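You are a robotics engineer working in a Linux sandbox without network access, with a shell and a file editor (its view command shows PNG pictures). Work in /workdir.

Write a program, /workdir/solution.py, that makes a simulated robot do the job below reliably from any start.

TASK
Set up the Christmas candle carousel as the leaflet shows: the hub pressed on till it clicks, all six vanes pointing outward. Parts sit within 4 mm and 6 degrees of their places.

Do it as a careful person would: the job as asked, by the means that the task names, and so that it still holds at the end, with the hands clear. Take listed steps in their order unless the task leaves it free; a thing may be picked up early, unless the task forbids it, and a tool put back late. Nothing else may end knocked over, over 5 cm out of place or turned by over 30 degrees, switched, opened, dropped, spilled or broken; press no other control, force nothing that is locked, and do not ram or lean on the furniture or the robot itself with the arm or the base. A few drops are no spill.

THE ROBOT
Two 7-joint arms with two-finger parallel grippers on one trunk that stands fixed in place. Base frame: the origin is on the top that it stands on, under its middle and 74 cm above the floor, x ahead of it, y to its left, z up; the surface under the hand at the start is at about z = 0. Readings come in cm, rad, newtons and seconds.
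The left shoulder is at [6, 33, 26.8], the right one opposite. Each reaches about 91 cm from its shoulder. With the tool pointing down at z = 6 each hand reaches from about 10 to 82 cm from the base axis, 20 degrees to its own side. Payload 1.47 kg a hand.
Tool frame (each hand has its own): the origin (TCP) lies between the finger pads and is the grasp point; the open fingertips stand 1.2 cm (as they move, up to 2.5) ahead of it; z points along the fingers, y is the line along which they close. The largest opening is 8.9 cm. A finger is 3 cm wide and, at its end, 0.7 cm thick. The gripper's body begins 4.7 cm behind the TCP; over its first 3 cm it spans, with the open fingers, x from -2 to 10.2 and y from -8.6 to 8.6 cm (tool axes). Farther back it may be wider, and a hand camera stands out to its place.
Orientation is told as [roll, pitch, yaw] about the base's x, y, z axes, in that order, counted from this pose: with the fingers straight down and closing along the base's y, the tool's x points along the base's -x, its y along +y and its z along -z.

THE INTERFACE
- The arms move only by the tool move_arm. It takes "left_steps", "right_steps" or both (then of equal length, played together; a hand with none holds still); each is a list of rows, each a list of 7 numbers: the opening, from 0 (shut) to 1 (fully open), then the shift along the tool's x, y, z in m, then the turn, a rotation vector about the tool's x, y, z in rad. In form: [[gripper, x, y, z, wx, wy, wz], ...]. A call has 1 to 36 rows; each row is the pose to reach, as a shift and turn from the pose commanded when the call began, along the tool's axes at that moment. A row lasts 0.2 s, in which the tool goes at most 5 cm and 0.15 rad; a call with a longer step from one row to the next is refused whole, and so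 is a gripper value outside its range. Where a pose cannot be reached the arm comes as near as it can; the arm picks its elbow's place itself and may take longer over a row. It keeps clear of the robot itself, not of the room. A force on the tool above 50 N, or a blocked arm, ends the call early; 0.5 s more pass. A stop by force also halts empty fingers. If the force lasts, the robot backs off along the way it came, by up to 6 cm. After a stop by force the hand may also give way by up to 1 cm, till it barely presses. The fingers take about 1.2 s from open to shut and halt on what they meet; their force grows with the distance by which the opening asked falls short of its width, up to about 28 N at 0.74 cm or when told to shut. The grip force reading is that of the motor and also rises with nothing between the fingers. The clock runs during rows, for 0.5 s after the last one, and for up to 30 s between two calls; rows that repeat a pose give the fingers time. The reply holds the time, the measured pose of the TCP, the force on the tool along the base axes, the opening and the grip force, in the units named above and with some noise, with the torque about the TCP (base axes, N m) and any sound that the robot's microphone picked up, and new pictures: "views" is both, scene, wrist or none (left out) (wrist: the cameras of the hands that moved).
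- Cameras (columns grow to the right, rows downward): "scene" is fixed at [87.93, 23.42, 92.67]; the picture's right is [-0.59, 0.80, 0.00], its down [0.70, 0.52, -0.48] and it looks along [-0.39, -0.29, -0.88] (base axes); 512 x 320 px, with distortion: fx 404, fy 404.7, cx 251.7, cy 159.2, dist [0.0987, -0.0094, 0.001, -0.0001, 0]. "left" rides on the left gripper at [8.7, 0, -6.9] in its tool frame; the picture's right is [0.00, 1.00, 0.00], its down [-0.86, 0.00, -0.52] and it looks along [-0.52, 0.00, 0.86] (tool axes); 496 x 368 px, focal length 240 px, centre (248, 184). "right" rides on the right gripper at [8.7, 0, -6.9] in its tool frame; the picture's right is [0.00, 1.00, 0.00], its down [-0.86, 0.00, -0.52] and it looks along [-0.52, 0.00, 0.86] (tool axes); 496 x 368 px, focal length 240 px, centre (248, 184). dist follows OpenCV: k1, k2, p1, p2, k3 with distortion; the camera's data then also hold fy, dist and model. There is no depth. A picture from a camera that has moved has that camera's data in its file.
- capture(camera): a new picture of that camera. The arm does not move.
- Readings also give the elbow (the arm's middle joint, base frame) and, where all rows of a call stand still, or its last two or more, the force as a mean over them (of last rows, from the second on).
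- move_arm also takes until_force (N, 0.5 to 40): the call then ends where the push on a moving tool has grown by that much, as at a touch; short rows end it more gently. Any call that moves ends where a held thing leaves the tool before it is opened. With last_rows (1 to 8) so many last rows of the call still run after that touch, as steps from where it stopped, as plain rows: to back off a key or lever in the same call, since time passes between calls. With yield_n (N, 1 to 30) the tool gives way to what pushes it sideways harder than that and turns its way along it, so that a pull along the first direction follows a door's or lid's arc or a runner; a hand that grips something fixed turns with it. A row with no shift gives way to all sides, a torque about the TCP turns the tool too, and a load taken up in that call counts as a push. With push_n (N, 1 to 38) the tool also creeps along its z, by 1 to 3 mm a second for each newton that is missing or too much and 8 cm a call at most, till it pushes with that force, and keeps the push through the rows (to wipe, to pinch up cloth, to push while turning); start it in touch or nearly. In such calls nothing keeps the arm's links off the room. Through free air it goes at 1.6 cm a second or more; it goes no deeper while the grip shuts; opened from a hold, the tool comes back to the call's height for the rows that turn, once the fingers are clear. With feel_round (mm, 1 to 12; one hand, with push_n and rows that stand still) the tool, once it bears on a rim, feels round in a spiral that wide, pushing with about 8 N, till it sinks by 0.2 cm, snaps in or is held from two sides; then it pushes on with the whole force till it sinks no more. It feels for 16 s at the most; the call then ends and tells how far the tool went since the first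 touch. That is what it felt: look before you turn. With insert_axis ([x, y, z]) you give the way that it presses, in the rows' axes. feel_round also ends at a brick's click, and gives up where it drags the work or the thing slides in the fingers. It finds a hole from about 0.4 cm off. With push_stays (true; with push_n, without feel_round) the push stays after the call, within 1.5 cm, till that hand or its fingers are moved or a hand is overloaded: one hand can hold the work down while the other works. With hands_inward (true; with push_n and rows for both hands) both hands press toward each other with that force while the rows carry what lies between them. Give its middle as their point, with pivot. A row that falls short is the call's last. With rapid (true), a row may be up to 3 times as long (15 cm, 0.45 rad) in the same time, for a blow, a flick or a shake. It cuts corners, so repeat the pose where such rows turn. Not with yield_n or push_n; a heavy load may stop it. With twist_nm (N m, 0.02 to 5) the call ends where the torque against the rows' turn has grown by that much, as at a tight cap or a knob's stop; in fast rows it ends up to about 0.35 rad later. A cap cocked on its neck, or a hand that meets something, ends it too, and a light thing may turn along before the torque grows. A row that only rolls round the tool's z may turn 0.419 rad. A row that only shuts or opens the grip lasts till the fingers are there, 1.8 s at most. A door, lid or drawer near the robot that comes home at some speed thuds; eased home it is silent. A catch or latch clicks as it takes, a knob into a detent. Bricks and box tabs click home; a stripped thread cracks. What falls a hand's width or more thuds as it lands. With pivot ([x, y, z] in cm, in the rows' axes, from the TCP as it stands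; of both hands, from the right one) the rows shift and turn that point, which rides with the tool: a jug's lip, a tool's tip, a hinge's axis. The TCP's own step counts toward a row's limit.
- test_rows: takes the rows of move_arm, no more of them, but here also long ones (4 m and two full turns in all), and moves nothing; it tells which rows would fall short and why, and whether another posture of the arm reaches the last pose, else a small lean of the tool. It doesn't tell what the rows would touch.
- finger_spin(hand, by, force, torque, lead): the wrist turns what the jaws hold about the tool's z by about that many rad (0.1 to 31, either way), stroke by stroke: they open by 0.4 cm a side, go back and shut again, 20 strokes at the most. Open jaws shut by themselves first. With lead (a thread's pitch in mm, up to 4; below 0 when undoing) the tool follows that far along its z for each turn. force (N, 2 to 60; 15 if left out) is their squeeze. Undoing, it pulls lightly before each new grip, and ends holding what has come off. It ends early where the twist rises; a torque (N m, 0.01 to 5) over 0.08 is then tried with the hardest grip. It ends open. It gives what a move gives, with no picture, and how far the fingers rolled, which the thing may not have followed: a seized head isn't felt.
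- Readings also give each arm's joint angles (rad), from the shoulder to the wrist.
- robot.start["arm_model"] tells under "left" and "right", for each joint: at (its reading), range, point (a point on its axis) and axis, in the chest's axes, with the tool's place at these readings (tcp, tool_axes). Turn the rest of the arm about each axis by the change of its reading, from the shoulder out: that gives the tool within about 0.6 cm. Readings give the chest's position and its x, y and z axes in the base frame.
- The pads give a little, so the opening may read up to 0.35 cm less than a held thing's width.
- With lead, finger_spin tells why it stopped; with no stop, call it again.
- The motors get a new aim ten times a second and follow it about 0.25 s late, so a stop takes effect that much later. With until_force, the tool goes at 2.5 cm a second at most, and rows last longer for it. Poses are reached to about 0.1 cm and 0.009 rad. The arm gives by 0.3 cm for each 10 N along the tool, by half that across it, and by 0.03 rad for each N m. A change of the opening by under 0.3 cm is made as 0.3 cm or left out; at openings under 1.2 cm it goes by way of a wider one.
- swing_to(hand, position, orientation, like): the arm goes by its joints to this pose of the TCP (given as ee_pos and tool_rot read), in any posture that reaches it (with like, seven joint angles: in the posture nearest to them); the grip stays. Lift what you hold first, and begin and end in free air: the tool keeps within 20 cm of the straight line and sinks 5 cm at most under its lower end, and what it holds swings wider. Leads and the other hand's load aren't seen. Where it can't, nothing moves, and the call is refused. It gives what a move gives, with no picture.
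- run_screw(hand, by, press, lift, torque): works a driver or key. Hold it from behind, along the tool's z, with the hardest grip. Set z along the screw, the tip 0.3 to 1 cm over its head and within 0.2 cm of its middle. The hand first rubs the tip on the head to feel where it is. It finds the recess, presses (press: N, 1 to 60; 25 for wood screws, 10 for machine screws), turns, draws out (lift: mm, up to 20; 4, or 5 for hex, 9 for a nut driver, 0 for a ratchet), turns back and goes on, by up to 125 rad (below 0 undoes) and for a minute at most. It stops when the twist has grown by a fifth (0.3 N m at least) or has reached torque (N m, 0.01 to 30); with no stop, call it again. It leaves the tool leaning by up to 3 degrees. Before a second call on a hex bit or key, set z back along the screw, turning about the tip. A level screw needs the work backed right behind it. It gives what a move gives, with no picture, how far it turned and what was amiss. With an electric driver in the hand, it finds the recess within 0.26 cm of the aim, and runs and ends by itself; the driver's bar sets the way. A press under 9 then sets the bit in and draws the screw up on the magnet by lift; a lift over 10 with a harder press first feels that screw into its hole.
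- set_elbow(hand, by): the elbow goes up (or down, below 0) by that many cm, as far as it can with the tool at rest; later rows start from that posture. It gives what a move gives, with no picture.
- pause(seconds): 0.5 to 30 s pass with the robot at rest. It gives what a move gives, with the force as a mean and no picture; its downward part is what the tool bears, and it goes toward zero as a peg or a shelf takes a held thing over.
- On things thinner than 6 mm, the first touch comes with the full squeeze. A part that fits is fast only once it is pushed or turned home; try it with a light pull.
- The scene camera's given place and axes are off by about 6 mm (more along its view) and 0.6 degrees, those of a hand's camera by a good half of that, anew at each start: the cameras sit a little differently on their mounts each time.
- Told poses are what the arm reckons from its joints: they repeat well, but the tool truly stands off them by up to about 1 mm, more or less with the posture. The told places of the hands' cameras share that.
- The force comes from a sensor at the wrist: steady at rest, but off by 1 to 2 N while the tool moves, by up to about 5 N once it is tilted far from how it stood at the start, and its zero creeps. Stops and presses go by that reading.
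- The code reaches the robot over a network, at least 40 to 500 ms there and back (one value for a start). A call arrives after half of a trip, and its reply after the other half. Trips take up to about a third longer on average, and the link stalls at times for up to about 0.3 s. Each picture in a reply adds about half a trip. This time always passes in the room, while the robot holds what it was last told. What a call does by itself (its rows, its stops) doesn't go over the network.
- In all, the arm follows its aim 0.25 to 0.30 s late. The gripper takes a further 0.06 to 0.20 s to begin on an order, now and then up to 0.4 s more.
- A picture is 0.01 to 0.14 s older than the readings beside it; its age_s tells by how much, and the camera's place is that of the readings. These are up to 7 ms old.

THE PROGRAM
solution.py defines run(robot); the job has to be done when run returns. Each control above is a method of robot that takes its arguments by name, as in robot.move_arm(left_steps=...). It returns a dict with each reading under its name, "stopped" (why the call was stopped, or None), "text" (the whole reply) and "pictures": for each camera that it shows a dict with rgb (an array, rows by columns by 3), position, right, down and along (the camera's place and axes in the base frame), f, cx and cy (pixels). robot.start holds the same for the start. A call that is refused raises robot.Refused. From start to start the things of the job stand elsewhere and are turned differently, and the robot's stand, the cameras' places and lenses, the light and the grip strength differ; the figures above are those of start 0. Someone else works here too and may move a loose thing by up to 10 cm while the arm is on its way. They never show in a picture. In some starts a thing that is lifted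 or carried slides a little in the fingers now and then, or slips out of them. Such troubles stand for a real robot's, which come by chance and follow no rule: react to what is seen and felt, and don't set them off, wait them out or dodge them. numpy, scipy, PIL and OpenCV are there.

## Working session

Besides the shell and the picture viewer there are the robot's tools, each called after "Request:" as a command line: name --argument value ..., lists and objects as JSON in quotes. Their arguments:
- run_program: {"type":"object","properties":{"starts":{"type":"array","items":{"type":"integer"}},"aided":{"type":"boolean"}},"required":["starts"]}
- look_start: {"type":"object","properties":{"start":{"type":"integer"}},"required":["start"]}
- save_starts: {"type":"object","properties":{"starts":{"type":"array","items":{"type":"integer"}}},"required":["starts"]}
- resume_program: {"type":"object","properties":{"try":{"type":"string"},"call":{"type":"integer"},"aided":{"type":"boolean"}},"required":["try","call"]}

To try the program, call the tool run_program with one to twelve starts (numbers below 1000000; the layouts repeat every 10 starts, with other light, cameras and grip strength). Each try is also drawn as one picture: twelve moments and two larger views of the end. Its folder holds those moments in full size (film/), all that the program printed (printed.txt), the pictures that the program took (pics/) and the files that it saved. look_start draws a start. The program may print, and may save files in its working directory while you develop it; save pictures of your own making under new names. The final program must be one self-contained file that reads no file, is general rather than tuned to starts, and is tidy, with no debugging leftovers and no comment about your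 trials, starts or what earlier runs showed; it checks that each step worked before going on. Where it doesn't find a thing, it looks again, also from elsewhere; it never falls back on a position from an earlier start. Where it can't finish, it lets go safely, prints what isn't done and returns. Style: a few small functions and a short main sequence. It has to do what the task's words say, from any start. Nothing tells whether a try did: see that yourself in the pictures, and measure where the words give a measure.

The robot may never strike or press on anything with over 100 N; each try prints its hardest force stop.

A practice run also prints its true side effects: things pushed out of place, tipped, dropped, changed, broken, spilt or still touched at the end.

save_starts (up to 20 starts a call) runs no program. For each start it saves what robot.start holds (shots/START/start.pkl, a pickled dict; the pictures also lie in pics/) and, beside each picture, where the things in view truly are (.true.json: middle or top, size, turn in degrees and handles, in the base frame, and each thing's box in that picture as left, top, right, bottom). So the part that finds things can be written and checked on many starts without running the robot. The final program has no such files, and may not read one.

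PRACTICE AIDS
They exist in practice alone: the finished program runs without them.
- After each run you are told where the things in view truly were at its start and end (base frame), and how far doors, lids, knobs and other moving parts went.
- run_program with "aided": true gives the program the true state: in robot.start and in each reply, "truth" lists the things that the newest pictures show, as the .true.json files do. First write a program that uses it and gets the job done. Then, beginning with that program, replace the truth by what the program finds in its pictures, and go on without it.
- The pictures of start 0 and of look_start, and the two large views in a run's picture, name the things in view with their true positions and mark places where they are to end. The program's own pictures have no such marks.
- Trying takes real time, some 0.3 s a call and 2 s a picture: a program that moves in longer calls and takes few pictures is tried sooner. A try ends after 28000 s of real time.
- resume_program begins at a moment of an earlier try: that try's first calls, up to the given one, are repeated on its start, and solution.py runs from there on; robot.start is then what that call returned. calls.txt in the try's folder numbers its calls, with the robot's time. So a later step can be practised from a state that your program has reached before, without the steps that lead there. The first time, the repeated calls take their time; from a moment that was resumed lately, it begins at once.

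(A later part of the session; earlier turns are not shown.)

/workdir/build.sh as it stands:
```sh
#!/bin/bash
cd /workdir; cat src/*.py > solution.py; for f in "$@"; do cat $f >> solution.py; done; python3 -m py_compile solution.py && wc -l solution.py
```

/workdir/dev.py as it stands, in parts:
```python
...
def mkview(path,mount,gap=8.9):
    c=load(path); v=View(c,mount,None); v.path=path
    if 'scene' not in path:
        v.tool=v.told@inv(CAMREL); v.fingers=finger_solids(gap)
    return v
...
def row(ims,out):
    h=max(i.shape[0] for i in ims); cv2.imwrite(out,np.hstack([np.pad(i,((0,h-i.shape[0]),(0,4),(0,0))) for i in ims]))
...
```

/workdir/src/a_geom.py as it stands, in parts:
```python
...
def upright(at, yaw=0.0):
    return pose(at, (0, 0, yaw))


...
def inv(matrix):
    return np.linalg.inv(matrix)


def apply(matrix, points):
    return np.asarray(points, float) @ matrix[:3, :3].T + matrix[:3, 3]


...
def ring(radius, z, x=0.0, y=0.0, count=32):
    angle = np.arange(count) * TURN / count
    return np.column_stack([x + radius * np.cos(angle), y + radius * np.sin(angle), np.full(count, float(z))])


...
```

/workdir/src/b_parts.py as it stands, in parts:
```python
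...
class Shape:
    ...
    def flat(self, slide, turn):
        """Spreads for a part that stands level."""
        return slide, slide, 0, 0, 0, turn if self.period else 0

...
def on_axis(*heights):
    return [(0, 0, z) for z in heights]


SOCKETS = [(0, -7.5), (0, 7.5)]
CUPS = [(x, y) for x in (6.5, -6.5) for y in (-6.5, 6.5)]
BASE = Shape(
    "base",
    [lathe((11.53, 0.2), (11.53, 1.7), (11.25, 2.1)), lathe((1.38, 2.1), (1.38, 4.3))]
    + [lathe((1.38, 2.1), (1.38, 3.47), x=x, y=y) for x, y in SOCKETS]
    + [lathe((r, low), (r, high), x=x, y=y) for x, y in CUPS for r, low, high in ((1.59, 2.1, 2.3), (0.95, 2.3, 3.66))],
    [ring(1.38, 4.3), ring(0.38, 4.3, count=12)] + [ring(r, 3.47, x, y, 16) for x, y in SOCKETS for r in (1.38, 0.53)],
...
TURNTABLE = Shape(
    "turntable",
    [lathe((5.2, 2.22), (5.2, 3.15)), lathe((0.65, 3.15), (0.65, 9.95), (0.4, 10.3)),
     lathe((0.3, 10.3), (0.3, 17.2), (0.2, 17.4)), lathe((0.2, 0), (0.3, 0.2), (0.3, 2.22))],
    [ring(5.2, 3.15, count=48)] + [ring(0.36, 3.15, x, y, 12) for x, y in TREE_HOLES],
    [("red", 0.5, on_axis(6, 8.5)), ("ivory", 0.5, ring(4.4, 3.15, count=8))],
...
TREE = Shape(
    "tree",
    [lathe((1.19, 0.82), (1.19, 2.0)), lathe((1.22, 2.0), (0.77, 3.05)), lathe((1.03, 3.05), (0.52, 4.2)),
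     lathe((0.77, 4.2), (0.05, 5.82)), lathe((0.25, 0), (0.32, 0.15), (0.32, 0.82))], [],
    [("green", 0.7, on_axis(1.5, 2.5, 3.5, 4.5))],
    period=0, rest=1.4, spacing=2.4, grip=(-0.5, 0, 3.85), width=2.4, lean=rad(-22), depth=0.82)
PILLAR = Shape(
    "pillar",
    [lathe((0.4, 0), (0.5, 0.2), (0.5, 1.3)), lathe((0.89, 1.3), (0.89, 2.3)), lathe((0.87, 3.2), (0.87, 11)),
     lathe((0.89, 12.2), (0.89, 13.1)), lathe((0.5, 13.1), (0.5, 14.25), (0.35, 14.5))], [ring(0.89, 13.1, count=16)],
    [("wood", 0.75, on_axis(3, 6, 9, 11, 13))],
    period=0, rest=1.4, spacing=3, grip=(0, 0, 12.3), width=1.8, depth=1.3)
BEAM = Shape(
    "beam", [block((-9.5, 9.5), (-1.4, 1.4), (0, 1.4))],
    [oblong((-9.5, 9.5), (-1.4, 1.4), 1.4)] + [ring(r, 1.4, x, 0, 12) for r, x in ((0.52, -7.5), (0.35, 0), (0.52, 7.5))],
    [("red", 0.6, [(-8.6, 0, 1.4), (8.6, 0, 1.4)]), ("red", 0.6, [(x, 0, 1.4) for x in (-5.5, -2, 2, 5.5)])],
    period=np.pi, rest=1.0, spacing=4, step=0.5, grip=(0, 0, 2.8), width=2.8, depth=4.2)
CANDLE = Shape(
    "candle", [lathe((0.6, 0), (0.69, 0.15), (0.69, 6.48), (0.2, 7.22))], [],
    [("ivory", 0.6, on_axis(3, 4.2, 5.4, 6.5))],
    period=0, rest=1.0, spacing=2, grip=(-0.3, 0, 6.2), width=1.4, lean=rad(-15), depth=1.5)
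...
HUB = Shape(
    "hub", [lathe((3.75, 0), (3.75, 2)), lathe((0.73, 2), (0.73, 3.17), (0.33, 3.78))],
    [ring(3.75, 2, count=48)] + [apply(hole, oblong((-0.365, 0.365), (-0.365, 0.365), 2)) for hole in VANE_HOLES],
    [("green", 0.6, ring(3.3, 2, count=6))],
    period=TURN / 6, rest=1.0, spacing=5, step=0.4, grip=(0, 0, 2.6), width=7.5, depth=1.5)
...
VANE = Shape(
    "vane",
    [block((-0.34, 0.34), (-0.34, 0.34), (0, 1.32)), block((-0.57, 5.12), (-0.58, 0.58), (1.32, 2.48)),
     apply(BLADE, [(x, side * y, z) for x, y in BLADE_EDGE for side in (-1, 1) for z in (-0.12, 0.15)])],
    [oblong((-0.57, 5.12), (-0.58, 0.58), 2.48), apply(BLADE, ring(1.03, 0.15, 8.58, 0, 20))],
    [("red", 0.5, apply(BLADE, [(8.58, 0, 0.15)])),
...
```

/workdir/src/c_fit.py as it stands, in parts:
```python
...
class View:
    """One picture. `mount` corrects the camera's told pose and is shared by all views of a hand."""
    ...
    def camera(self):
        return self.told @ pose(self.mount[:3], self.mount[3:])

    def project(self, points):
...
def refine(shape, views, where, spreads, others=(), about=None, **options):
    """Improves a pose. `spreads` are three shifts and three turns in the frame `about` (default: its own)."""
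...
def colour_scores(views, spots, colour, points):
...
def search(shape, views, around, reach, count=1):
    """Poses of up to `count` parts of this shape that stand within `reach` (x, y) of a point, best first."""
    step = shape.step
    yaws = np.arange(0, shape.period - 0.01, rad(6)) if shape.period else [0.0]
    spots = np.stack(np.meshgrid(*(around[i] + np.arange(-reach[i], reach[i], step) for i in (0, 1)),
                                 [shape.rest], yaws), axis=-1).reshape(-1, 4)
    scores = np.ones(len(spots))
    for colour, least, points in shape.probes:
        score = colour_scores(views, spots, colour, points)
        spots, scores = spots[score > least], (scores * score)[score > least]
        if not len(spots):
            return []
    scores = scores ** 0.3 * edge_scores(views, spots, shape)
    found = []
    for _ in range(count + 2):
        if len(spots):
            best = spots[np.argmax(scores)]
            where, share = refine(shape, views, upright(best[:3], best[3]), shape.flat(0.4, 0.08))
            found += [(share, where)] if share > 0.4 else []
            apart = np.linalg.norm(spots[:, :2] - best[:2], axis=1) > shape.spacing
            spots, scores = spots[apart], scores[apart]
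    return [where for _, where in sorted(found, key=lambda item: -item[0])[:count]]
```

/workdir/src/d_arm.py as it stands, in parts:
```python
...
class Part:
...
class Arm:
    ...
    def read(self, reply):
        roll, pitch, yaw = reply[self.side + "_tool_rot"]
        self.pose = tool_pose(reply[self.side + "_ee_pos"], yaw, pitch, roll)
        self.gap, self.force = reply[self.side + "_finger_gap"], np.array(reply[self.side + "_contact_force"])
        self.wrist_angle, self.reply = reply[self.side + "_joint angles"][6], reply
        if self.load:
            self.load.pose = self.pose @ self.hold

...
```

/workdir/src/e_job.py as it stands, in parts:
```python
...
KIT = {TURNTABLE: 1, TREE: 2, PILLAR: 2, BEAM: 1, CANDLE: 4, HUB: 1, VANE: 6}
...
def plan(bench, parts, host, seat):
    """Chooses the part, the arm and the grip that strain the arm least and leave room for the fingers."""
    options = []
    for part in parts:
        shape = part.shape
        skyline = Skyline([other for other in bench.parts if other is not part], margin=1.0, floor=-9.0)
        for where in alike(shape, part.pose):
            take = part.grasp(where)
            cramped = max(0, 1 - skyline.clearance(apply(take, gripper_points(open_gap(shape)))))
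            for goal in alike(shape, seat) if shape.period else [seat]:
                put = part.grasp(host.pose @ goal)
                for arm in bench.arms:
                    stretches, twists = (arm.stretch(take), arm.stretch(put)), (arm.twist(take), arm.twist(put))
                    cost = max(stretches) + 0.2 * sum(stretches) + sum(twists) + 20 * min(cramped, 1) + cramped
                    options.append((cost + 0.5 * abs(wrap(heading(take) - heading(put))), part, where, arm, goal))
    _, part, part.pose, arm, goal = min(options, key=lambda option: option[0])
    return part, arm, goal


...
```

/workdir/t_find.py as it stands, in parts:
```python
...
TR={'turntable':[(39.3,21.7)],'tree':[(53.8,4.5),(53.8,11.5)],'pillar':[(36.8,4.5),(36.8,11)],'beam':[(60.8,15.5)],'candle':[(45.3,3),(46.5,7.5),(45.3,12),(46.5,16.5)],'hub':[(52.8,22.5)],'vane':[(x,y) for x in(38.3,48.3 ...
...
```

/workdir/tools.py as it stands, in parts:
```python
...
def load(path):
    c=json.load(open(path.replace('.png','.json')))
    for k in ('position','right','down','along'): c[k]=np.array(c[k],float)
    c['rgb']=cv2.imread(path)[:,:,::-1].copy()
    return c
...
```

```bash
cd /workdir && python3 - <<'E'
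def sub(f,a,b):
    s=open(f).read(); assert s.count(a)==1,(f,a,s.count(a)); open(f,'w').write(s.replace(a,b))
sub('src/c_fit.py','''    scores = np.ones(len(spots))
    for colour, least, points in shape.probes:
''','''    scores = np.ones(len(spots))
    for colour, least, points in shape.probes + [("mat", 0.1, ring(5 if shape is not BASE else 13, 1 - shape.rest, count=12))]:
''')
E
cat > t_survey.py <<'E'
from dev import *
from t_find import TR
import time
st=pickle.load(open('runs/007_start0/st028.pkl','rb'));mL,mR=[np.array(a[0]) for a in st['arms']]
V=[mkview(f'runs/007_start0/pics/{n}.png',mL if 'left' in n else mR) for n in('016_left','019_left','033_right','036_right')]
for S in (TURNTABLE,TREE,PILLAR,BEAM,CANDLE,HUB,VANE):
    t=time.time();r=search(S,V,(46.8,-13.5),(22,50),len(TR[S.name])+1)
    print(S.name,round(time.time()-t,1),[(w[:2,3].round(2).tolist(),round(float(refine(S,V,w,S.flat(.1,.01))[1]),2),colour_scores(V,np.array([[*w[:3,3],0]]),'mat',ring(5,1-S.rest,count=12)).round(2)[0].item()) for w in r])
row([v.picture['rgb'][:,:,::-1] for v in V[:3]],'v/a.png')
E
python3 t_survey.py
```

```text
turntable 3.9 [([39.38, 21.68], 0.7, 0.31)]
tree 0.4 [([53.83, 4.5], 0.7, 0.94), ([53.8, 11.48], 0.54, 0.85)]
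pillar 1.0 [([36.77, 4.54], 0.61, 0.58), ([36.8, 11.03], 0.6, 0.55)]
beam 1.3 [([60.83, 15.47], 0.95, 0.78), ([60.85, 22.77], 0.53, 0.67)]
candle 0.5 [([45.27, 2.97], 0.65, 0.65), ([46.49, 16.48], 0.54, 0.55), ([45.29, 11.96], 0.48, 0.54), ([46.48, 7.48], 0.44, 0.61)]
hub 1.2 [([52.83, 22.48], 0.76, 0.89)]
vane 4.0 [([48.28, -30.05], 0.88, 0.29), ([58.28, -30.06], 0.88, 0.65), ([38.23, -30.06], 0.87, 0.48), ([38.22, -43.07], 0.86, 0.27), ([58.25, -43.09], 0.85, 0.42), ([48.27, -43.08], 0.77, 0.16)]
```

View /workdir/v/a.png

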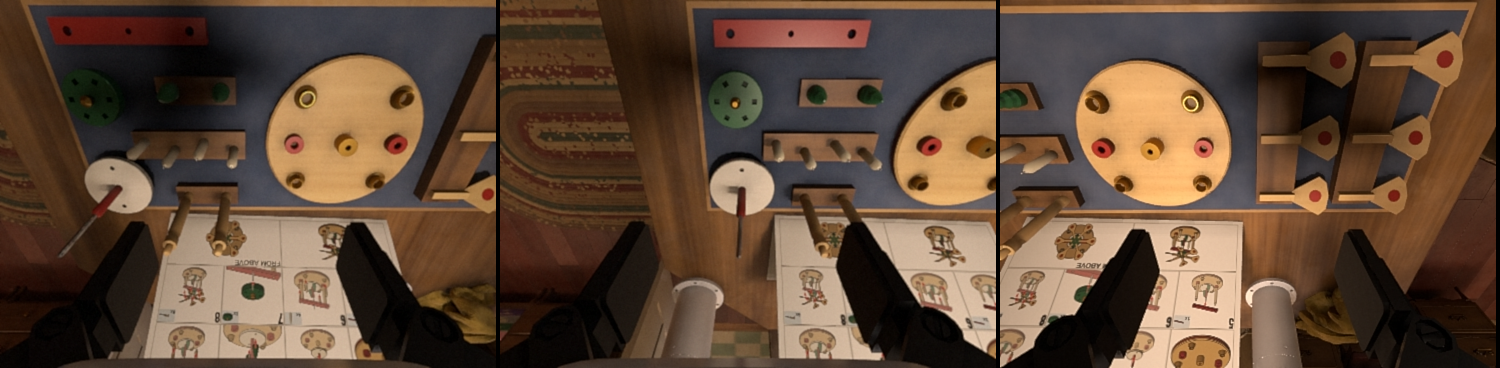

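```bash
cd /workdir && python3 - <<'E'
def sub(f,a,b):
    s=open(f).read(); assert s.count(a)==1,(f,a,s.count(a)); open(f,'w').write(s.replace(a,b))
sub('src/c_fit.py','''shape.probes + [("mat", 0.1, ring(5 if shape is not BASE else 13, 1 - shape.rest, count=12))]:''','shape.probes:')
sub('src/b_parts.py','[("green", 0.7, on_axis(1.5, 2.5, 3.5, 4.5))]','[("green", 0.7, on_axis(1.5, 2.5, 3.5, 4.5)), ON_MAT]')
sub('src/b_parts.py','[("wood", 0.75, on_axis(3, 6, 9, 11, 13))]','[("wood", 0.75, on_axis(3, 6, 9, 11, 13)), ON_MAT]')
sub('src/b_parts.py','[("ivory", 0.6, on_axis(3, 4.2, 5.4, 6.5))]','[("ivory", 0.6, on_axis(3, 4.2, 5.4, 6.5)), ON_MAT]')
sub('src/b_parts.py','SOCKETS = [(0, -7.5)','ON_MAT = ("mat", 0.2, ring(5, 0, count=12))\nSOCKETS = [(0, -7.5)')
sub('src/e_job.py','''sum(twists) + 20 * min(cramped, 1) + cramped
''','''sum(twists) + 20 * min(cramped, 1) + cramped
                    cost += 40 * max(0, max(twists) - 2.7)
''')
E
python3 t_survey.py; python3 fake.py | head -18; ./build.sh devhook.py
```

```text
turntable 4.2 [([39.38, 21.68], 0.79, 0.3)]
tree 0.4 [([53.83, 4.5], 0.7, 0.94), ([53.8, 11.48], 0.54, 0.85)]
pillar 1.0 [([36.77, 4.54], 0.61, 0.58), ([36.8, 11.03], 0.6, 0.55)]
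beam 1.3 [([60.83, 15.47], 0.95, 0.78), ([60.85, 22.77], 0.53, 0.67)]
candle 0.5 [([45.27, 2.97], 0.65, 0.65), ([46.49, 16.48], 0.54, 0.55), ([45.29, 11.96], 0.48, 0.54), ([46.48, 7.48], 0.44, 0.61)]
hub 1.2 [([52.83, 22.48], 0.76, 0.89)]
vane 4.9 [([48.28, -30.05], 0.88, 0.29), ([58.28, -30.06], 0.88, 0.65), ([38.23, -30.06], 0.87, 0.48), ([38.23, -43.07], 0.86, 0.27), ([58.25, -43.09], 0.85, 0.42), ([48.27, -43.08], 0.77, 0.16)]
turntable left [39.3 21.7 19.3] yaw 180 str 39 -> [ 46.8 -13.5  17.7] yaw 180 str 64 top 30 j 0.9
tree right [53.8  4.   8.2] yaw 90 str 55 -> [ 42.7 -13.5   8.5] yaw 0 str 34 top 25 j 2.7
tree right [54.  11.1  8.3] yaw 120 str 64 -> [ 50.9 -13.5   8.5] yaw 180 str 58 top 23 j 2.2
pillar right [36.8  4.5 16.7] yaw -120 str 51 -> [ 46.8 -21.   15.1] yaw 90 str 44 top 34 j 2.3
pillar right [36.8 11.  16.7] yaw -120 str 56 -> [46.8 -6.  15.1] yaw -90 str 51 top 22 j 0.5
beam left [60.8 15.5  6.8] yaw 90 str 58 -> [ 46.8 -13.5  18.7] yaw 90 str 64 top 26 j 1.2
candle right [45.3 11.7 10.2] yaw 90 str 55 -> [ 53.6 -20.    9. ] yaw 180 str 56 top 25 j 2.9
candle right [46.3  7.2 10.2] yaw 60 str 51 -> [ 40. -20.   9.] yaw 0 str 31 top 25 j 3.0
candle right [45.6  3.  10.2] yaw 180 str 59 -> [53.6 -7.   9. ] yaw 180 str 60 top 25 j 1.2
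candle left [46.2 16.3 10.2] yaw 30 str 41 -> [40. -7.  9.] yaw 0 str 49 top 21 j 2.2
hub left [52.8 22.5  6.6] yaw 150 str 48 -> [ 46.8 -13.5  20.2] yaw 150 str 64 top 26 j 0.4
vane right [ 38.3 -31.6   9.4] yaw -90 str 33 -> [ 43.2 -11.4  22. ] yaw 150 str 47 top 27 j 1.5
vane right [ 38.3 -44.6   9.4] yaw -90 str 35 -> [ 43.2 -15.6  22. ] yaw -150 str 46 top 27 j 1.5
vane right [ 48.3 -44.6   9.4] yaw -90 str 44 -> [ 46.8 -17.6  22. ] yaw -90 str 48 top 27 j 1.4
vane right [ 58.3 -31.6   9.4] yaw -90 str 53 -> [ 50.4 -15.6  22. ] yaw -30 str 52 top 27 j 1.8
vane right [ 58.3 -44.6   9.4] yaw -90 str 54 -> [ 50.4 -11.5  22. ] yaw 30 str 53 top 27 j 2.8
vane right [ 48.3 -31.6   9.4] yaw -90 str 43 -> [46.8 -9.4 22. ] yaw 90 str 51 top 27 j 2.5
202 564.8
891 solution.py
```

Request:
run_program --starts '[0]' --aided true

```text
start 0: the program ran to its end; ended at 436 s after 175 calls; force stops 0; side effects: carousel candle1 is still touched; picture: runs/010_start0/film.png
truly, at the start (base frame, cm): white turntable middle [39.3, 21.7, 10.0], turned 90.0 degrees; wooden fir tree middle [53.8, 4.5, 4.3], turned 90.0 degrees; wooden fir tree middle [53.8, 11.5, 4.3], turned 90.0 degrees; turned pillar middle [36.8, 4.5, 8.7], turned 90.0 degrees; turned pillar middle [36.8, 11.0, 8.7], turned 90.0 degrees; red cross beam middle [60.8, 15.5, 1.7], turned 90.0 degrees; short ivory candle middle [45.3, 3.0, 4.6], turned 90.0 degrees; short ivory candle middle [46.5, 7.5, 4.6], turned 90.0 degrees; short ivory candle middle [45.3, 12.0, 4.6], turned 90.0 degrees; short ivory candle middle [46.5, 16.5, 4.6], turned 90.0 degrees; wooden vane middle [58.3, -35.1, 4.0], turned -90.0 degrees; wooden vane middle [48.3, -35.1, 4.0], turned -90.0 degrees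; wooden vane middle [38.3, -35.1, 4.0], turned -90.0 degrees; wooden vane middle [58.3, -48.1, 4.0], turned -90.0 degrees; wooden vane middle [48.3, -48.1, 4.0], turned -90.0 degrees; wooden vane middle [38.3, -48.1, 4.0], turned -90.0 degrees
truly, at the end (base frame, cm): white turntable middle [47.0, -13.4, 11.9], turned 90.0 degrees; wooden fir tree middle [43.5, -13.5, 8.4], turned -7.0 degrees; wooden fir tree middle [50.6, -13.4, 8.4], turned 147.0 degrees; turned pillar middle [46.9, -21.0, 10.4], turned -59.0 degrees; turned pillar middle [47.1, -5.9, 10.4], turned 119.0 degrees; red cross beam middle [47.0, -13.4, 16.9], turned 90.0 degrees; short ivory candle middle [45.3, 3.0, 4.6], turned 90.0 degrees; short ivory candle middle [46.6, 7.4, 7.5], turned 90.0 degrees; short ivory candle middle [53.4, -20.0, 6.6], turned 179.0 degrees; short ivory candle middle [46.5, 16.5, 4.6], turned 90.0 degrees; wooden vane middle [58.3, -35.1, 4.0], turned -90.0 degrees; wooden vane middle [48.3, -35.1, 4.0], turned -90.0 degrees; wooden vane middle [38.3, -35.1, 4.0], turned -90.0 degrees; wooden vane middle [58.3, -48.1, 4.0], turned -90.0 degrees; wooden vane middle [48.3, -48.1, 4.0], turned -90.0 degrees; wooden vane middle [38.3, -48.1, 4.0], turned -90.0 degrees
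ed[-0.04 -0.03  0.  ] [ 0.  0. -0.] share 0.93 TRUE-est [-0.06  0.06  0.  ] yaw90.0 tilt0
   #133 t334 l {'until_force': 6} [60.87, 15.46, 3.83] F[0.2, -0.2, -0.2] g4.4 el47.19 j7 -1.503 
  #138 fit base [ 47.03 -13.4    1.  ] yaw-0.4 tilt[-0.  0.] moved[0.01 0.1  0.  ] [-0.  -0.  -0.1] share 0.76
  #138 fit beam [ 42.11 -13.35  23.6 ] yaw90.0 tilt[0.2 0.2] moved[ 0.04 -0.07  0.01] [-0.1 -0.   0.1] share 0.74 TRUE-est [-0.01 -0.05 -0.  ] yaw90.0 tilt0
   #143 t360 l {'until_force': 8} [46.95, -13.43, 20.33] F[0.5, -0.2, -0.6] g2.8 el49.11 j7 -0.845 
   #144 t364 l {'until_force': 8} [46.98, -13.37, 19.04] F[0.5, -0.5, 3.7] g2.8 el48.79 j7 -0.841 
  release #144 at [ 47.05 -13.33  16.25] yaw89.9 tilt[-0.1 -0.1]
  #147 fit beam [ 47.03 -13.41  16.2 ] yaw89.7 tilt[-0.1 -0. ] moved[-0.08  0.02 -0.06] [-0.   0.1 -0.1] share 0.87 TRUE-est [-0.03  0.01  0.  ] yaw90.0 tilt0
PICK #148 candle right [45.26 11.96  1.  ] yaw90.0 tilt[0. 0.]
  #150 fit candle [45.33 11.92  1.  ] yaw90.0 tilt[0. 0.] moved[-0.04 -0.07  0.  ] [0. 0. 0.] share 0.58 TRUE-est [-0.03  0.08  0.  ] yaw90.0 tilt0
   #152 t388 r {'until_force': 6} [45.3, 11.67, 7.18] F[-0.4, -0.2, -0.2] g2.96 el49.02 j7 1.88 
  #159 fit base [ 47.03 -13.46   1.  ] yaw-0.6 tilt[-0.  0.] moved[-0.   -0.06  0.  ] [ 0.  -0.  -0.2] share 0.72
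  #159 fit candle [ 53.33 -20.02   7.55] yaw179.3 tilt[-0.1 -0.2] moved[ 0.01 -0.   -0.01] [ 0. -0. -0.] share 0.73 TRUE-est [-0.03  0.04  0.05] yaw179.0 tilt0
   #164 t414 r {'until_force': 8} [53.77, -20.04, 9.21] F[0.4, 0.3, 0.7] g1.41 el50.18 j7 0.007 stopped in row 26 (right hand): touch
  release #164 at [ 53.45 -20.04   3.01] yaw179.3 tilt[0.1 0. ]
  #167 fit candle [ 53.43 -20.05   3.02] yaw179.3 tilt[ 0.1 -0.2] moved[0.02 0.02 0.01] [-0.2  0.1 -0. ] share 0.62 TRUE-est [-0.04  0.06 -0.02] yaw179.0 tilt0
PICK #167 candle right [46.48  7.45  1.  ] yaw60.0 tilt[0. 0.]
  #169 fit candle [46.55  7.41  1.  ] yaw60.0 tilt[0. 0.] moved[-0.   -0.09  0.  ] [ 0.  0. -0.] share 0.70 TRUE-est [-0.05  0.09  0.  ] yaw90.0 tilt0
   #171 t429 r {'until_force': 6} [46.42, 7.16, 7.19] F[0.1, -0.1, -0.2] g2.96 el50.61 j7 2.37 
   #175 t436 r {} [46.44, 7.1, 10.14] F[-0.2, 0.1, -0.4] g1.41 el45.0 j7 2.108 the right upper arm leant on something, up to 22 N | stops so far: 1 | stopped in row 1 (right hand): the arm was blocked; the commanded pose is now the measured one
Not finished: stopped in row 1 (right hand): the arm was blocked; the commanded pose is now the measured one
cpu 16.877116645
```

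```bash
cd /workdir; cut -c1-300 runs/010_start0/printed.txt | head -60
```

```text
calib left [ 0.02  0.36 -0.12  0.33 -0.01 -0.15] [ 46.78 -13.51   1.  ] yaw-0.1 tilt[-0.  -0.1]
calib right [ 0.03 -0.04 -0.24 -0.06 -0.04  0.01] [ 46.79 -13.55   1.  ] yaw0.0 tilt[-0.  0.]
survey [('bas', 46.79, -13.55), ('tur', 39.34, 21.67), ('tre', 53.83, 4.48), ('tre', 53.79, 11.46), ('pil', 36.78, 10.99), ('pil', 36.77, 4.5), ('bea', 60.83, 15.49), ('can', 45.27, 2.95), ('can', 46.45, 16.47), ('can', 45.26, 11.96), ('can', 46.48, 7.45), ('hub', 52.82, 22.48), ('van', 58.27, -30.0
PICK #28 turntable left [39.34 21.67  1.3 ] yaw179.8 tilt[0. 0.]
  #30 fit turntable [39.37 21.69  1.3 ] yaw-179.9 tilt[0. 0.] moved[-0.04 -0.03  0.  ] [0.  0.  0.2] share 0.89 TRUE-est [-0.07  0.01  0.  ] yaw90.0 tilt0
   #32 t93 l {'until_force': 6} [39.4, 21.66, 16.3] F[-0.1, 0.2, -0.3] g2.16 el55.9 j7 0.497 
  #40 fit base [ 46.79 -13.51   1.  ] yaw-0.0 tilt[-0.  0.] moved[0.   0.03 0.  ] [ 0. -0. -0.] share 0.86
  #40 fit turntable [ 46.77 -13.51   8.24] yaw179.8 tilt[-0.2 -0.1] moved[-0.06 -0.04 -0.05] [-0.1  0.1 -0.1] share 0.70 TRUE-est [-0.04  0.02  0.06] yaw89.0 tilt0
   #45 t121 l {'until_force': 8} [46.83, -13.53, 18.19] F[-0.4, 1.5, 4.3] g0.61 el49.0 j7 0.775 
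  release #45 at [ 46.85 -13.55   3.14] yaw179.9 tilt[0.1 0.2]
  #48 fit turntable [ 46.83 -13.48   3.16] yaw179.7 tilt[ 0.5 -0.1] moved[ 0.02 -0.07  0.02] [-0.3 -0.4 -0.2] share 0.74 TRUE-est [-0.1  -0.01  0.04] yaw90.0 tilt0
PICK #49 tree right [53.83  4.48  1.4 ] yaw90.0 tilt[0. 0.]
  #51 fit tree [53.84  4.44  1.4 ] yaw90.0 tilt[0. 0.] moved[-0.04 -0.01  0.  ] [0. 0. 0.] share 0.66 TRUE-est [-0.04  0.06  0.  ] yaw90.0 tilt0
   #53 t146 r {'until_force': 6} [53.86, 3.9, 5.22] F[-0.3, -0.1, 0.0] g3.97 el48.5 j7 1.58 
  #61 fit turntable [ 46.81 -13.64   3.15] yaw179.7 tilt[ 0.3 -0.3] moved[ 0.02  0.16 -0.  ] [-0.2  0.2 -0. ] share 0.80 TRUE-est [-0.05  0.18  0.05] yaw90.0 tilt0
  #61 fit tree [ 43.21 -13.47   9.25] yaw-0.4 tilt[ 0.4 -0.1] moved[ 0.03 -0.01  0.04] [ 0. -0. -0.] share 0.17 TRUE-est [-0.03  0.07  0.05] yaw-1.0 tilt0
   #66 t170 r {'until_force': 8} [42.8, -13.64, 9.91] F[0.1, 0.0, -0.2] g2.4 el45.99 j7 2.882 stopped in row 13 (right hand): touch
   #67 t188 r {'push_n': 14, 'feel_round': 3} [42.81, -13.87, 9.09] F[3.4, -1.1, 6.8] g2.4 el46.4 j7 2.857 the right tool went since the first touch: [0.02, -0.28, -0.19]
  release #67 at [ 43.36 -13.85   5.28] yaw-0.8 tilt[-0.3 -0.6]
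  #70 fit tree [ 43.46 -13.9    5.41] yaw-0.8 tilt[ 0.2 -0.8] moved[ 0.1  -0.06  0.13] [ 0.2  0.5 -0. ] share 0.60 TRUE-est [-0.07  0.15  0.09] yaw-1.0 tilt0
PICK #70 tree right [53.79 11.46  1.4 ] yaw120.0 tilt[0. 0.]
  #72 fit tree [53.83 11.42  1.4 ] yaw120.0 tilt[0. 0.] moved[-0.06 -0.01  0.  ] [ 0.  0. -0.] share 0.71 TRUE-est [-0.03  0.08  0.  ] yaw90.0 tilt0
   #74 t203 r {'until_force': 6} [54.14, 11.07, 5.39] F[-0.2, -0.3, -0.2] g3.97 el40.71 j7 1.14 the right upper arm leant on something, up to 20 N
   #75 t205 r {} [54.09, 10.95, 5.24] F[-0.4, -0.2, -0.1] g3.97 el40.71 j7 1.134 the right upper arm leant on something, up to 20 N
   #76 t206 r {} [54.1, 10.98, 5.25] F[-0.4, 0.0, 0.0] g3.97 el40.51 j7 1.147 the right upper arm leant on something, up to 22 N
   #77 t207 r {} [54.05, 11.04, 5.28] F[0.0, 0.0, -0.3] g3.97 el40.69 j7 1.133 the right upper arm leant on something, up to 22 N
   #78 t209 r {} [53.99, 10.97, 5.24] F[0.0, 0.2, 0.1] g3.97 el40.6 j7 1.133 the right upper arm leant on something, up to 21 N
   #79 t210 r {} [54.01, 10.96, 5.23] F[-0.6, 0.0, 0.1] g2.37 el40.6 j7 1.129 the right upper arm leant on something, up to 21 N
   #80 t213 r {} [54.1, 10.91, 8.09] F[-0.3, 0.1, -0.3] g2.37 el41.8 j7 1.164 the right upper arm leant on something, up to 21 N
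  #82 fit turntable [ 46.93 -13.47   3.12] yaw-179.9 tilt[0.3 0. ] moved[-0.13 -0.17 -0.03] [ 0.3 -0.   0.4] share 0.74 TRUE-est [0.02 0.07 0.08] yaw96.0 tilt0
  #82 fit tree [ 50.2  -13.68   9.42] yaw179.5 tilt[ 0.2 -0.1] moved[0.04 0.01 0.05] [ 0. -0.  0.] share 0.32 TRUE-est [-0.01 -0.01 -0.02] yaw148.0 tilt2
   #87 t227 r {'until_force': 8} [51.08, -13.46, 10.01] F[0.5, -0.2, 1.0] g2.37 el47.92 j7 0.014 stopped in row 12 (right hand): touch
   #88 t237 r {'push_n': 14, 'feel_round': 3} [51.37, -13.45, 9.1] F[-1.1, -0.1, 1.7] g2.37 el47.0 j7 -0.007 the right tool went since the first touch: [0.26, -0.01, -0.89] | stopped in row 4 (right hand): it sank and bears again, or is held from two sides; the commanded pose is now the measured one
  release #88 at [ 50.81 -13.48   5.31] yaw-179.9 tilt[0.4 0.2]
  #91 fit tree [ 50.69 -13.45   5.44] yaw-179.9 tilt[-0.2  0.1] moved[ 0.12 -0.02  0.13] [-0.   0.6  0. ] share 0.78 TRUE-est [0.02 0.05 0.06] yaw148.0 tilt0
PICK #91 pillar right [36.77  4.5   1.4 ] yaw-120.0 tilt[0. 0.]
  #93 fit pillar [36.79  4.44  1.4 ] yaw-120.0 tilt[0. 0.] moved[0.05 0.05 0.  ] [ 0.  0. -0.] share 0.63 TRUE-est [0.01 0.06 0.05] yaw90.0 tilt0
   #95 t251 r {'until_force': 6} [36.75, 4.43, 13.73] F[-0.1, 0.0, -0.2] g3.36 el54.7 j7 -0.298 
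  #103 fit base [ 47.01 -13.47   1.  ] yaw-0.1 tilt[-0.  0.] moved[0.22 0.04 0.  ] [ 0.   0.  -0.1] share 0.62
  #103 fit pillar [ 46.88 -20.93   7.25] yaw90.1 tilt[-0.2 -0.5] moved[-0.02 -0.02  0.01] [ 0.  0. -0.] share 0.59 TRUE-est [-0.06 -0.01  0.1 ] yaw-58.0 tilt1
   #108 t278 r {'until_force': 8} [46.96, -20.9, 15.34] F[-0.5, -0.2, 0.3] g1.76 el56.2 j7 1.925 stopped in row 23 (right hand): touch
  release #108 at [ 46.96 -20.95   3.05] yaw89.6 tilt[0.1 0.2]
  #111 fit pillar [ 46.97 -20.97   3.04] yaw89.6 tilt[0.1 0.1] moved[-0.02 -0.01 -0.01] [-0.  -0.1 -0. ] share 0.70 TRUE-est [ 0.01 -0.04  0.11] yaw-59.0 tilt0
PICK #111 pillar right [36.78 10.99  1.4 ] yaw-120.0 tilt[0. 0.]
  #113 fit pillar [36.79 10.95  1.4 ] yaw-120.0 tilt[0. 0.] moved[0.03 0.02 0.  ] [ 0.  0. -0.] share 0.69 TRUE-est [0.01 0.05 0.05] yaw90.0 tilt0
   #115 t293 r {'until_force': 6} [36.76, 10.98, 13.69] F[-0.3, 0.2, -0.2] g3.36 el52.3 j7 -0.278 
  #122 fit base [ 47.03 -13.49   1.  ] yaw-0.3 tilt[-0.  0.] moved[ 0.01 -0.02  0.  ] [ 0.   0.  -0.2] share 0.62
  #122 fit pillar [46.92 -6.07  7.56] yaw-90.5 tilt[0.  0.3] moved[ 0.02 -0.03  0.03] [-0.  0. -0.] share 0.43 TRUE-est [ 0.08  0.04 -0.01] yaw119.0 tilt1
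   #125 t314 r {'until_force': 8} [47.1, -5.94, 15.39] F[-0.4, 0.1, 0.3] g1.79 el54.59 j7 -1.122 stopped in row 24 (right hand): touch
  release #125 at [47.05 -5.9   3.12] yaw-90.5 tilt[ 0.1 -0.3]
  #128 fit pillar [47.03 -5.9   3.14] yaw-90.5 tilt[ 0.  -0.2] moved[-0.   -0.01  0.01] [ 0.1 -0.1  0. ] share 0.60 TRUE-est [0.06 0.02 0.01] yaw119.0 tilt0
PICK #129 beam left [60.83 15.49  1.  ] yaw90.0 tilt[0. 0.]
  #131 fit beam [60.86 15.44  1.  ] yaw90.0 tilt[0. 0.] moved[-0.04 -0.03  0.  ] [ 0.  0. -0.] share 0.93 TRUE-est [-0.06  0.06  0.  ] yaw90.0 tilt0
   #133 t334 l {'until_force': 6} [60.87, 15.46, 3.83] F[0.2, -0.2, -0.2] g4.4 el47.19 j7 -1.503 
  #138 fit base [ 47.03 -13.4    1.  ] yaw-0.4 tilt[-0.  0.] moved[0.01 0.1  0.  ] [-0.  -0.  -0.1] share 0.76
  #138 fit beam [ 42.11 -13.35  23.6 ] yaw90.0 tilt[0.2 0.2] moved[ 0.04 -0.07  0.01] [-0.1 -0.   0.1] share 0.74 TRUE-est [-0.01 -0.05 -0.  ] yaw90.0 tilt0
   #143 t360 l {'until_force': 8} [46.95, -13.43, 20.33] F[0.5, -0.2, -0.6] g2.8 el49.11 j7 -0.845 
   #144 t364 l {'until_force': 8} [46.98, -13.37, 19.04] F[0.5, -0.5, 3.7] g2.8 el48.79 j7 -0.841 
  release #144 at [ 47.05 -13.33  16.25] yaw89.9 tilt[-0.1 -0.1]
  #147 fit beam [ 47.03 -13.41  16.2 ] yaw89.7 tilt[-0.1 -0. ] moved[-0.08  0.02 -0.06] [-0.   0.1 -0.1] share 0.87 TRUE-est [-0.03  0.01  0.  ] yaw90.0 tilt0
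```

View /workdir/runs/010_start0/film.png

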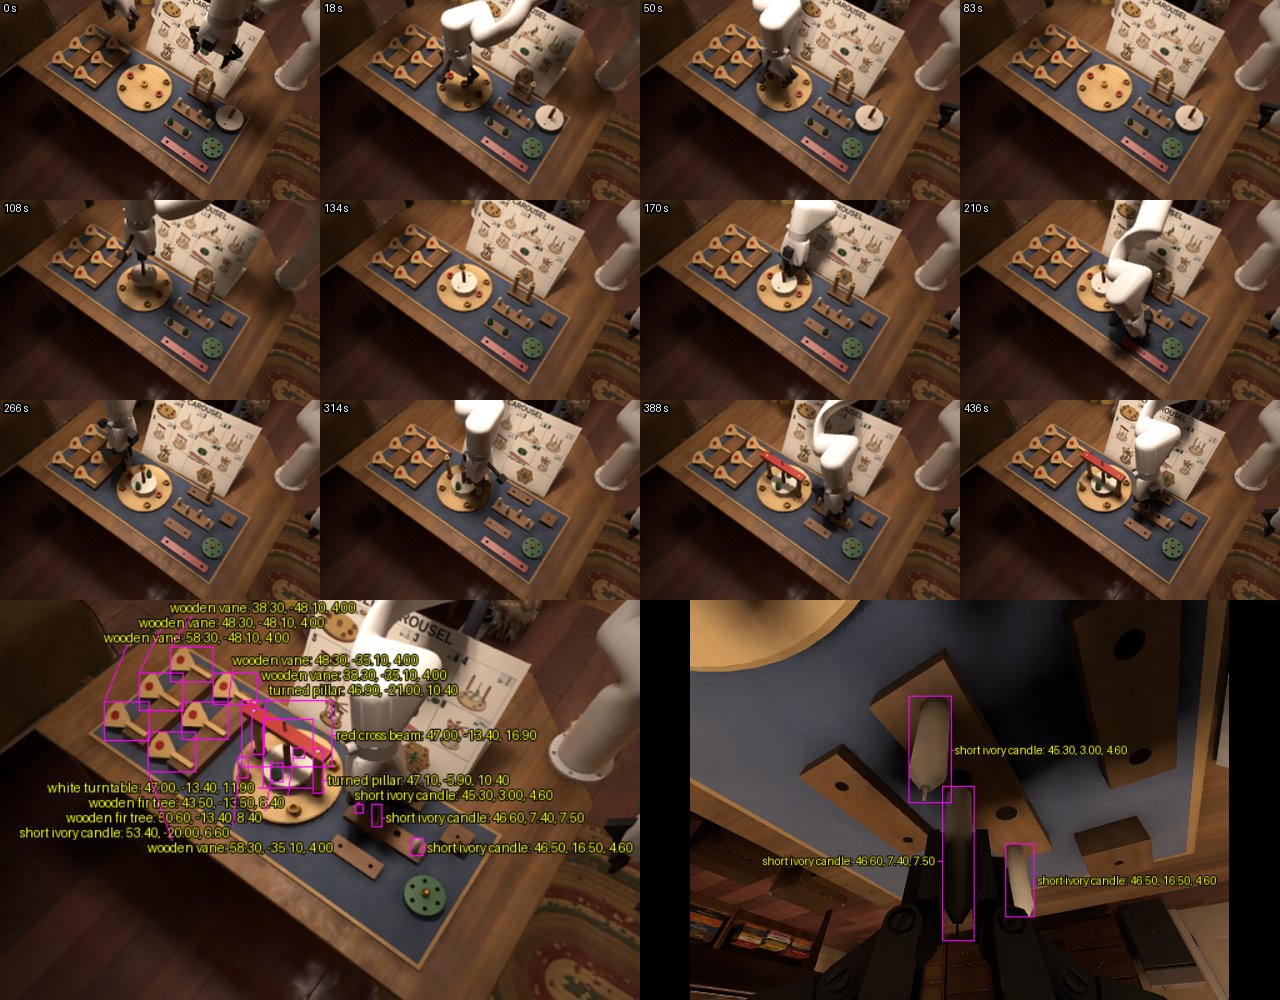

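```bash
cd /workdir && ls runs/010_start0/pics | grep png | tr '\n' ' '; cat > dv.py <<'E'
from dev import *
NAMES={s.name:s for s in [BASE,*KIT]}
def caps(run):
    """(call number, view, parts, arm state) for each capture of a run"""
    d=glob.glob(f'/workdir/runs/{run}*')[0]
    pics=[p for p in sorted(glob.glob(d+'/pics/*.png')) if not os.path.basename(p).startswith('000')]
    calls=[int(l.split()[0]) for l in open(d+'/calls.txt') if 'capture' in l and l.split()[0].isdigit()]
    out={}
    for n,p in zip(calls[-len(pics):],pics):
        f=f'{d}/st{n-1:03d}.pkl'
        if not os.path.exists(f): continue
        st=pickle.load(open(f,'rb')); parts=[]
        for nm,w,*rest in st['parts']:
            q=Part(NAMES[nm],np.array(w)); q.seated=rest[0]; parts.append(q)
        if 'scene' in p: out[n]=(mkview(p,np.zeros(6)),parts,None); continue
        a=st['arms']['right' in os.path.basename(p)]
        v=View(load(p),np.array(a[0]),np.array(a[4]),a[5]); v.path=p
        out[n]=(v,parts,a)
    return out
E
python3 - <<'E'
from dv import *
C=caps('010_start0'); print(list(C))
ims=[]
for n in (61,82):
    v,parts,a=C[n]
    im=np.clip((v.picture['rgb'][:,:,::-1]/255.)**(1/1.8)*255,0,255).astype(np.uint8)
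    ims.append(cv2.resize(im[60:368,140:356],None,fx=3,fy=3,interpolation=cv2.INTER_CUBIC))
row(ims,'v/a.png')
E
```

```text
000_left.png 000_right.png 000_scene.png 006_left.png 008_left.png 011_left.png 014_left.png 016_left.png 019_left.png 023_right.png 025_right.png 028_right.png 031_right.png 033_right.png 036_right.png 040_left.png 054_left.png 064_left.png 069_right.png 081_right.png 092_right.png 095_right.png 106_right.png 117_right.png 119_right.png 131_right.png 140_right.png 142_right.png 152_right.png 159_right.png 162_left.png 170_left.png 181_left.png 184_right.png 194_right.png 203_right.png 205_right.png [4, 6, 8, 10, 12, 14, 17, 19, 21, 23, 25, 27, 30, 40, 48, 51, 61, 70, 72, 82, 91, 93, 103, 111, 113, 122, 128, 131, 138, 147, 150, 159, 167, 169]
```

View /workdir/v/a.png

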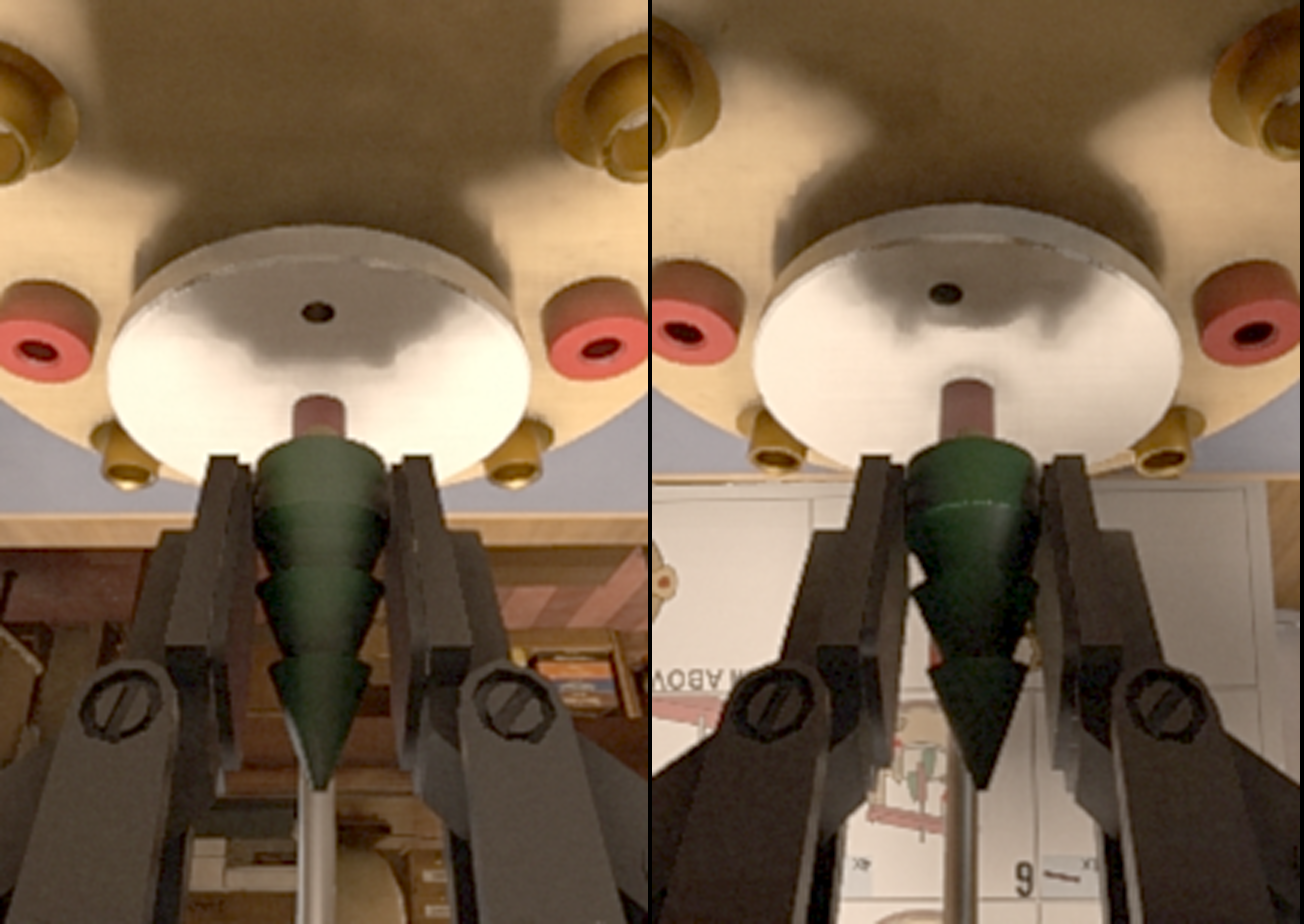

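```bash
cd /workdir && python3 - <<'E'
from dv import *
ims=[]
for i in range(10):
    v=mkview(f'shots/{i}/pics/000_scene.png',np.zeros(6))
    im=np.clip((v.picture['rgb'][:,:,::-1]/255.)**(1/1.3)*255,0,255).astype(np.uint8).copy()
    dx=5*(i in(1,9))
    Q=np.array([(29,-27,0),(29,17,0),(17,17,32),(17,-27,32)])+(dx,0,0)
    cv2.polylines(im,[v.project(Q).astype(np.int32)],True,(0,255,0),1)
    cv2.putText(im,str(i),(5,20),0,.7,(0,255,255),2)
    ims.append(im)
ims+= [ims[0]*0]*2
cv2.imwrite('v/a.png',np.vstack([np.hstack(ims[i:i+3]) for i in range(0,12,3)]))
E
```

```text
(no output)
```

View /workdir/v/a.png

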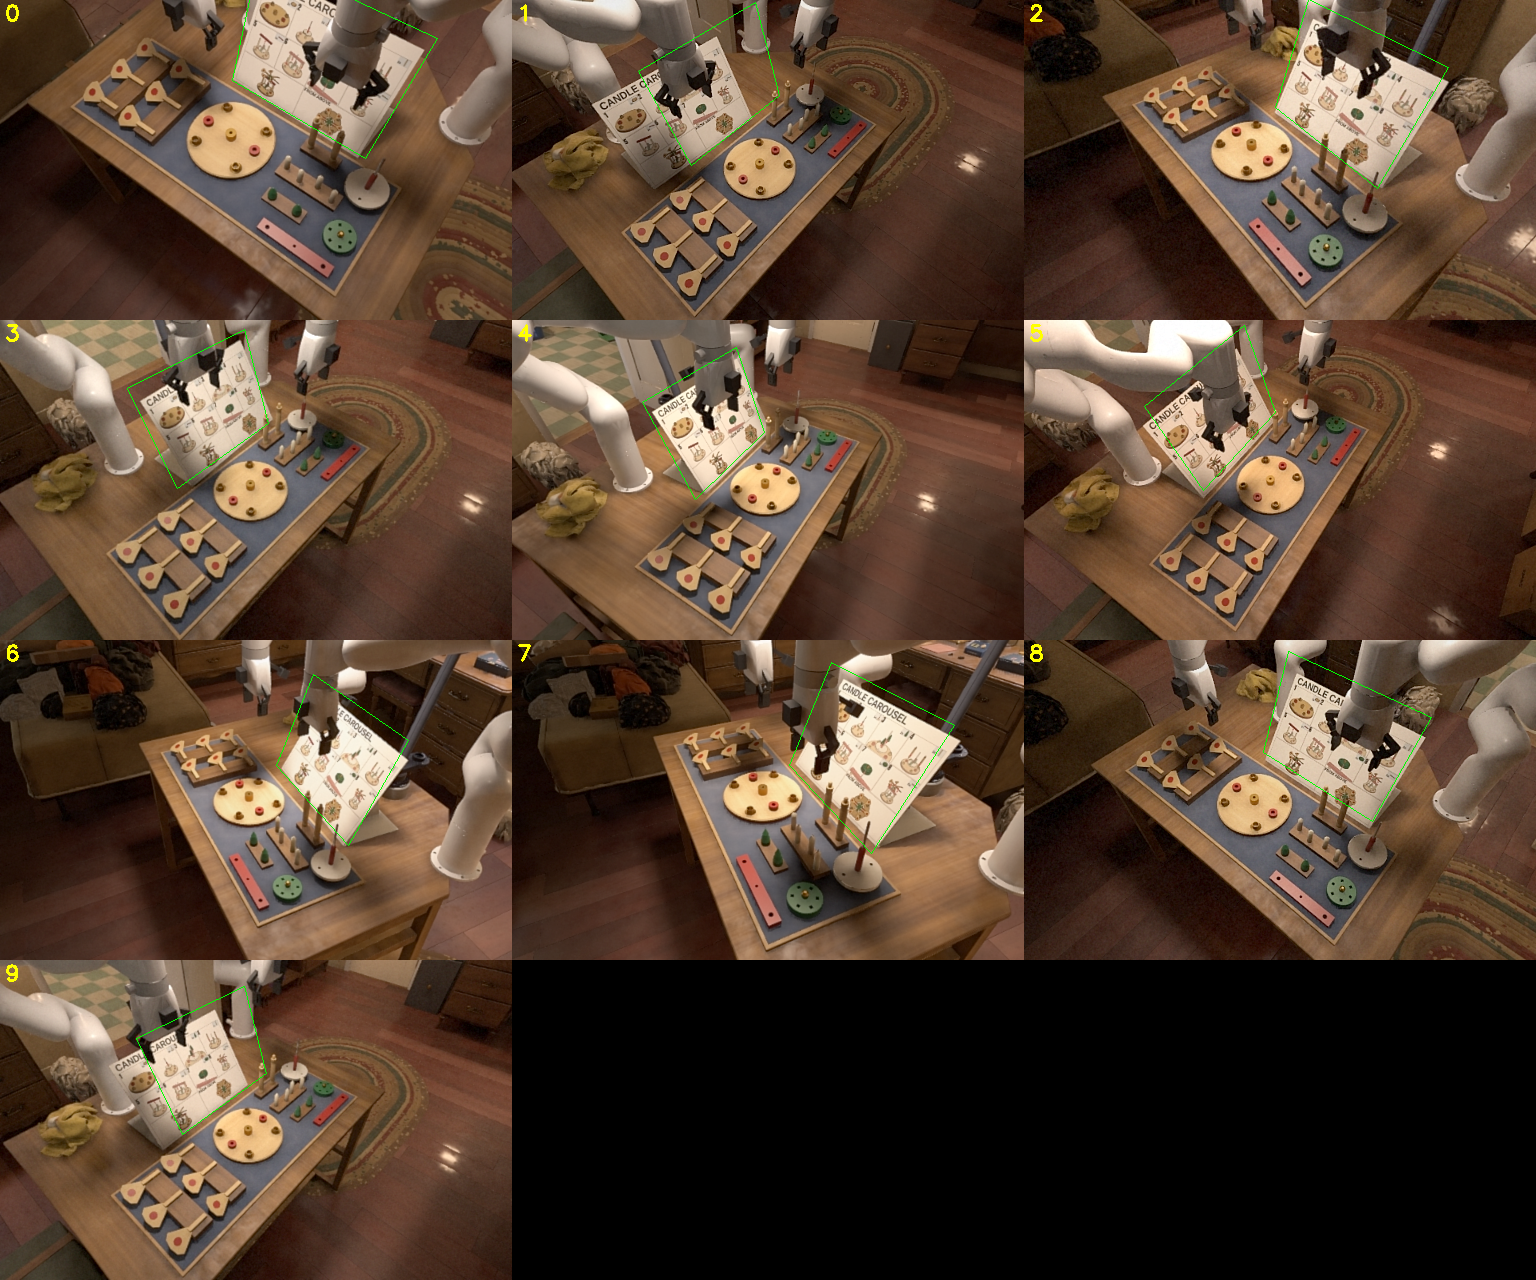

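```bash
cd /workdir && cat > t_leaf.py <<'E'
from dv import *
C=caps('010_start0')
V=[C[n][0] for n in (4,6,8,10,12,14,17,19,21,23,25,27)]+[mkview('shots/0/pics/000_scene.png',np.zeros(6))]
def leaf(v):
    x0,y0,yaw,W,L,t,z0=v
    return np.array([apply(upright((x0,y0,z0),yaw),(-l*np.sin(t),w,l*np.cos(t))) for w,l in((-W/2,0),(W/2,0),(W/2,L),(-W/2,L))])
ims=[]
v0=np.array([29,-5.5,0,43,33,.35,0.2])
for v in V:
    im=np.clip((v.picture['rgb'][:,:,::-1]/255.)**(1/1.3)*255,0,255).astype(np.uint8).copy()
    Q=leaf(v0);P=np.vstack([np.linspace(a,b,40) for a,b in zip(Q,np.roll(Q,-1,0))]);P=P[apply(inv(v.camera()),P)[:,2]>3]
    for u in v.project(P): cv2.circle(im,tuple(u.astype(int).tolist()),1,(0,255,0),-1)
    ims.append(cv2.resize(im,(496,368)))
cv2.imwrite('v/a.png',np.vstack([np.hstack([ims[i] for i in r]) for r in((1,4,5),(7,10,12))]))
E
python3 t_leaf.py
```

```text
(no output)
```

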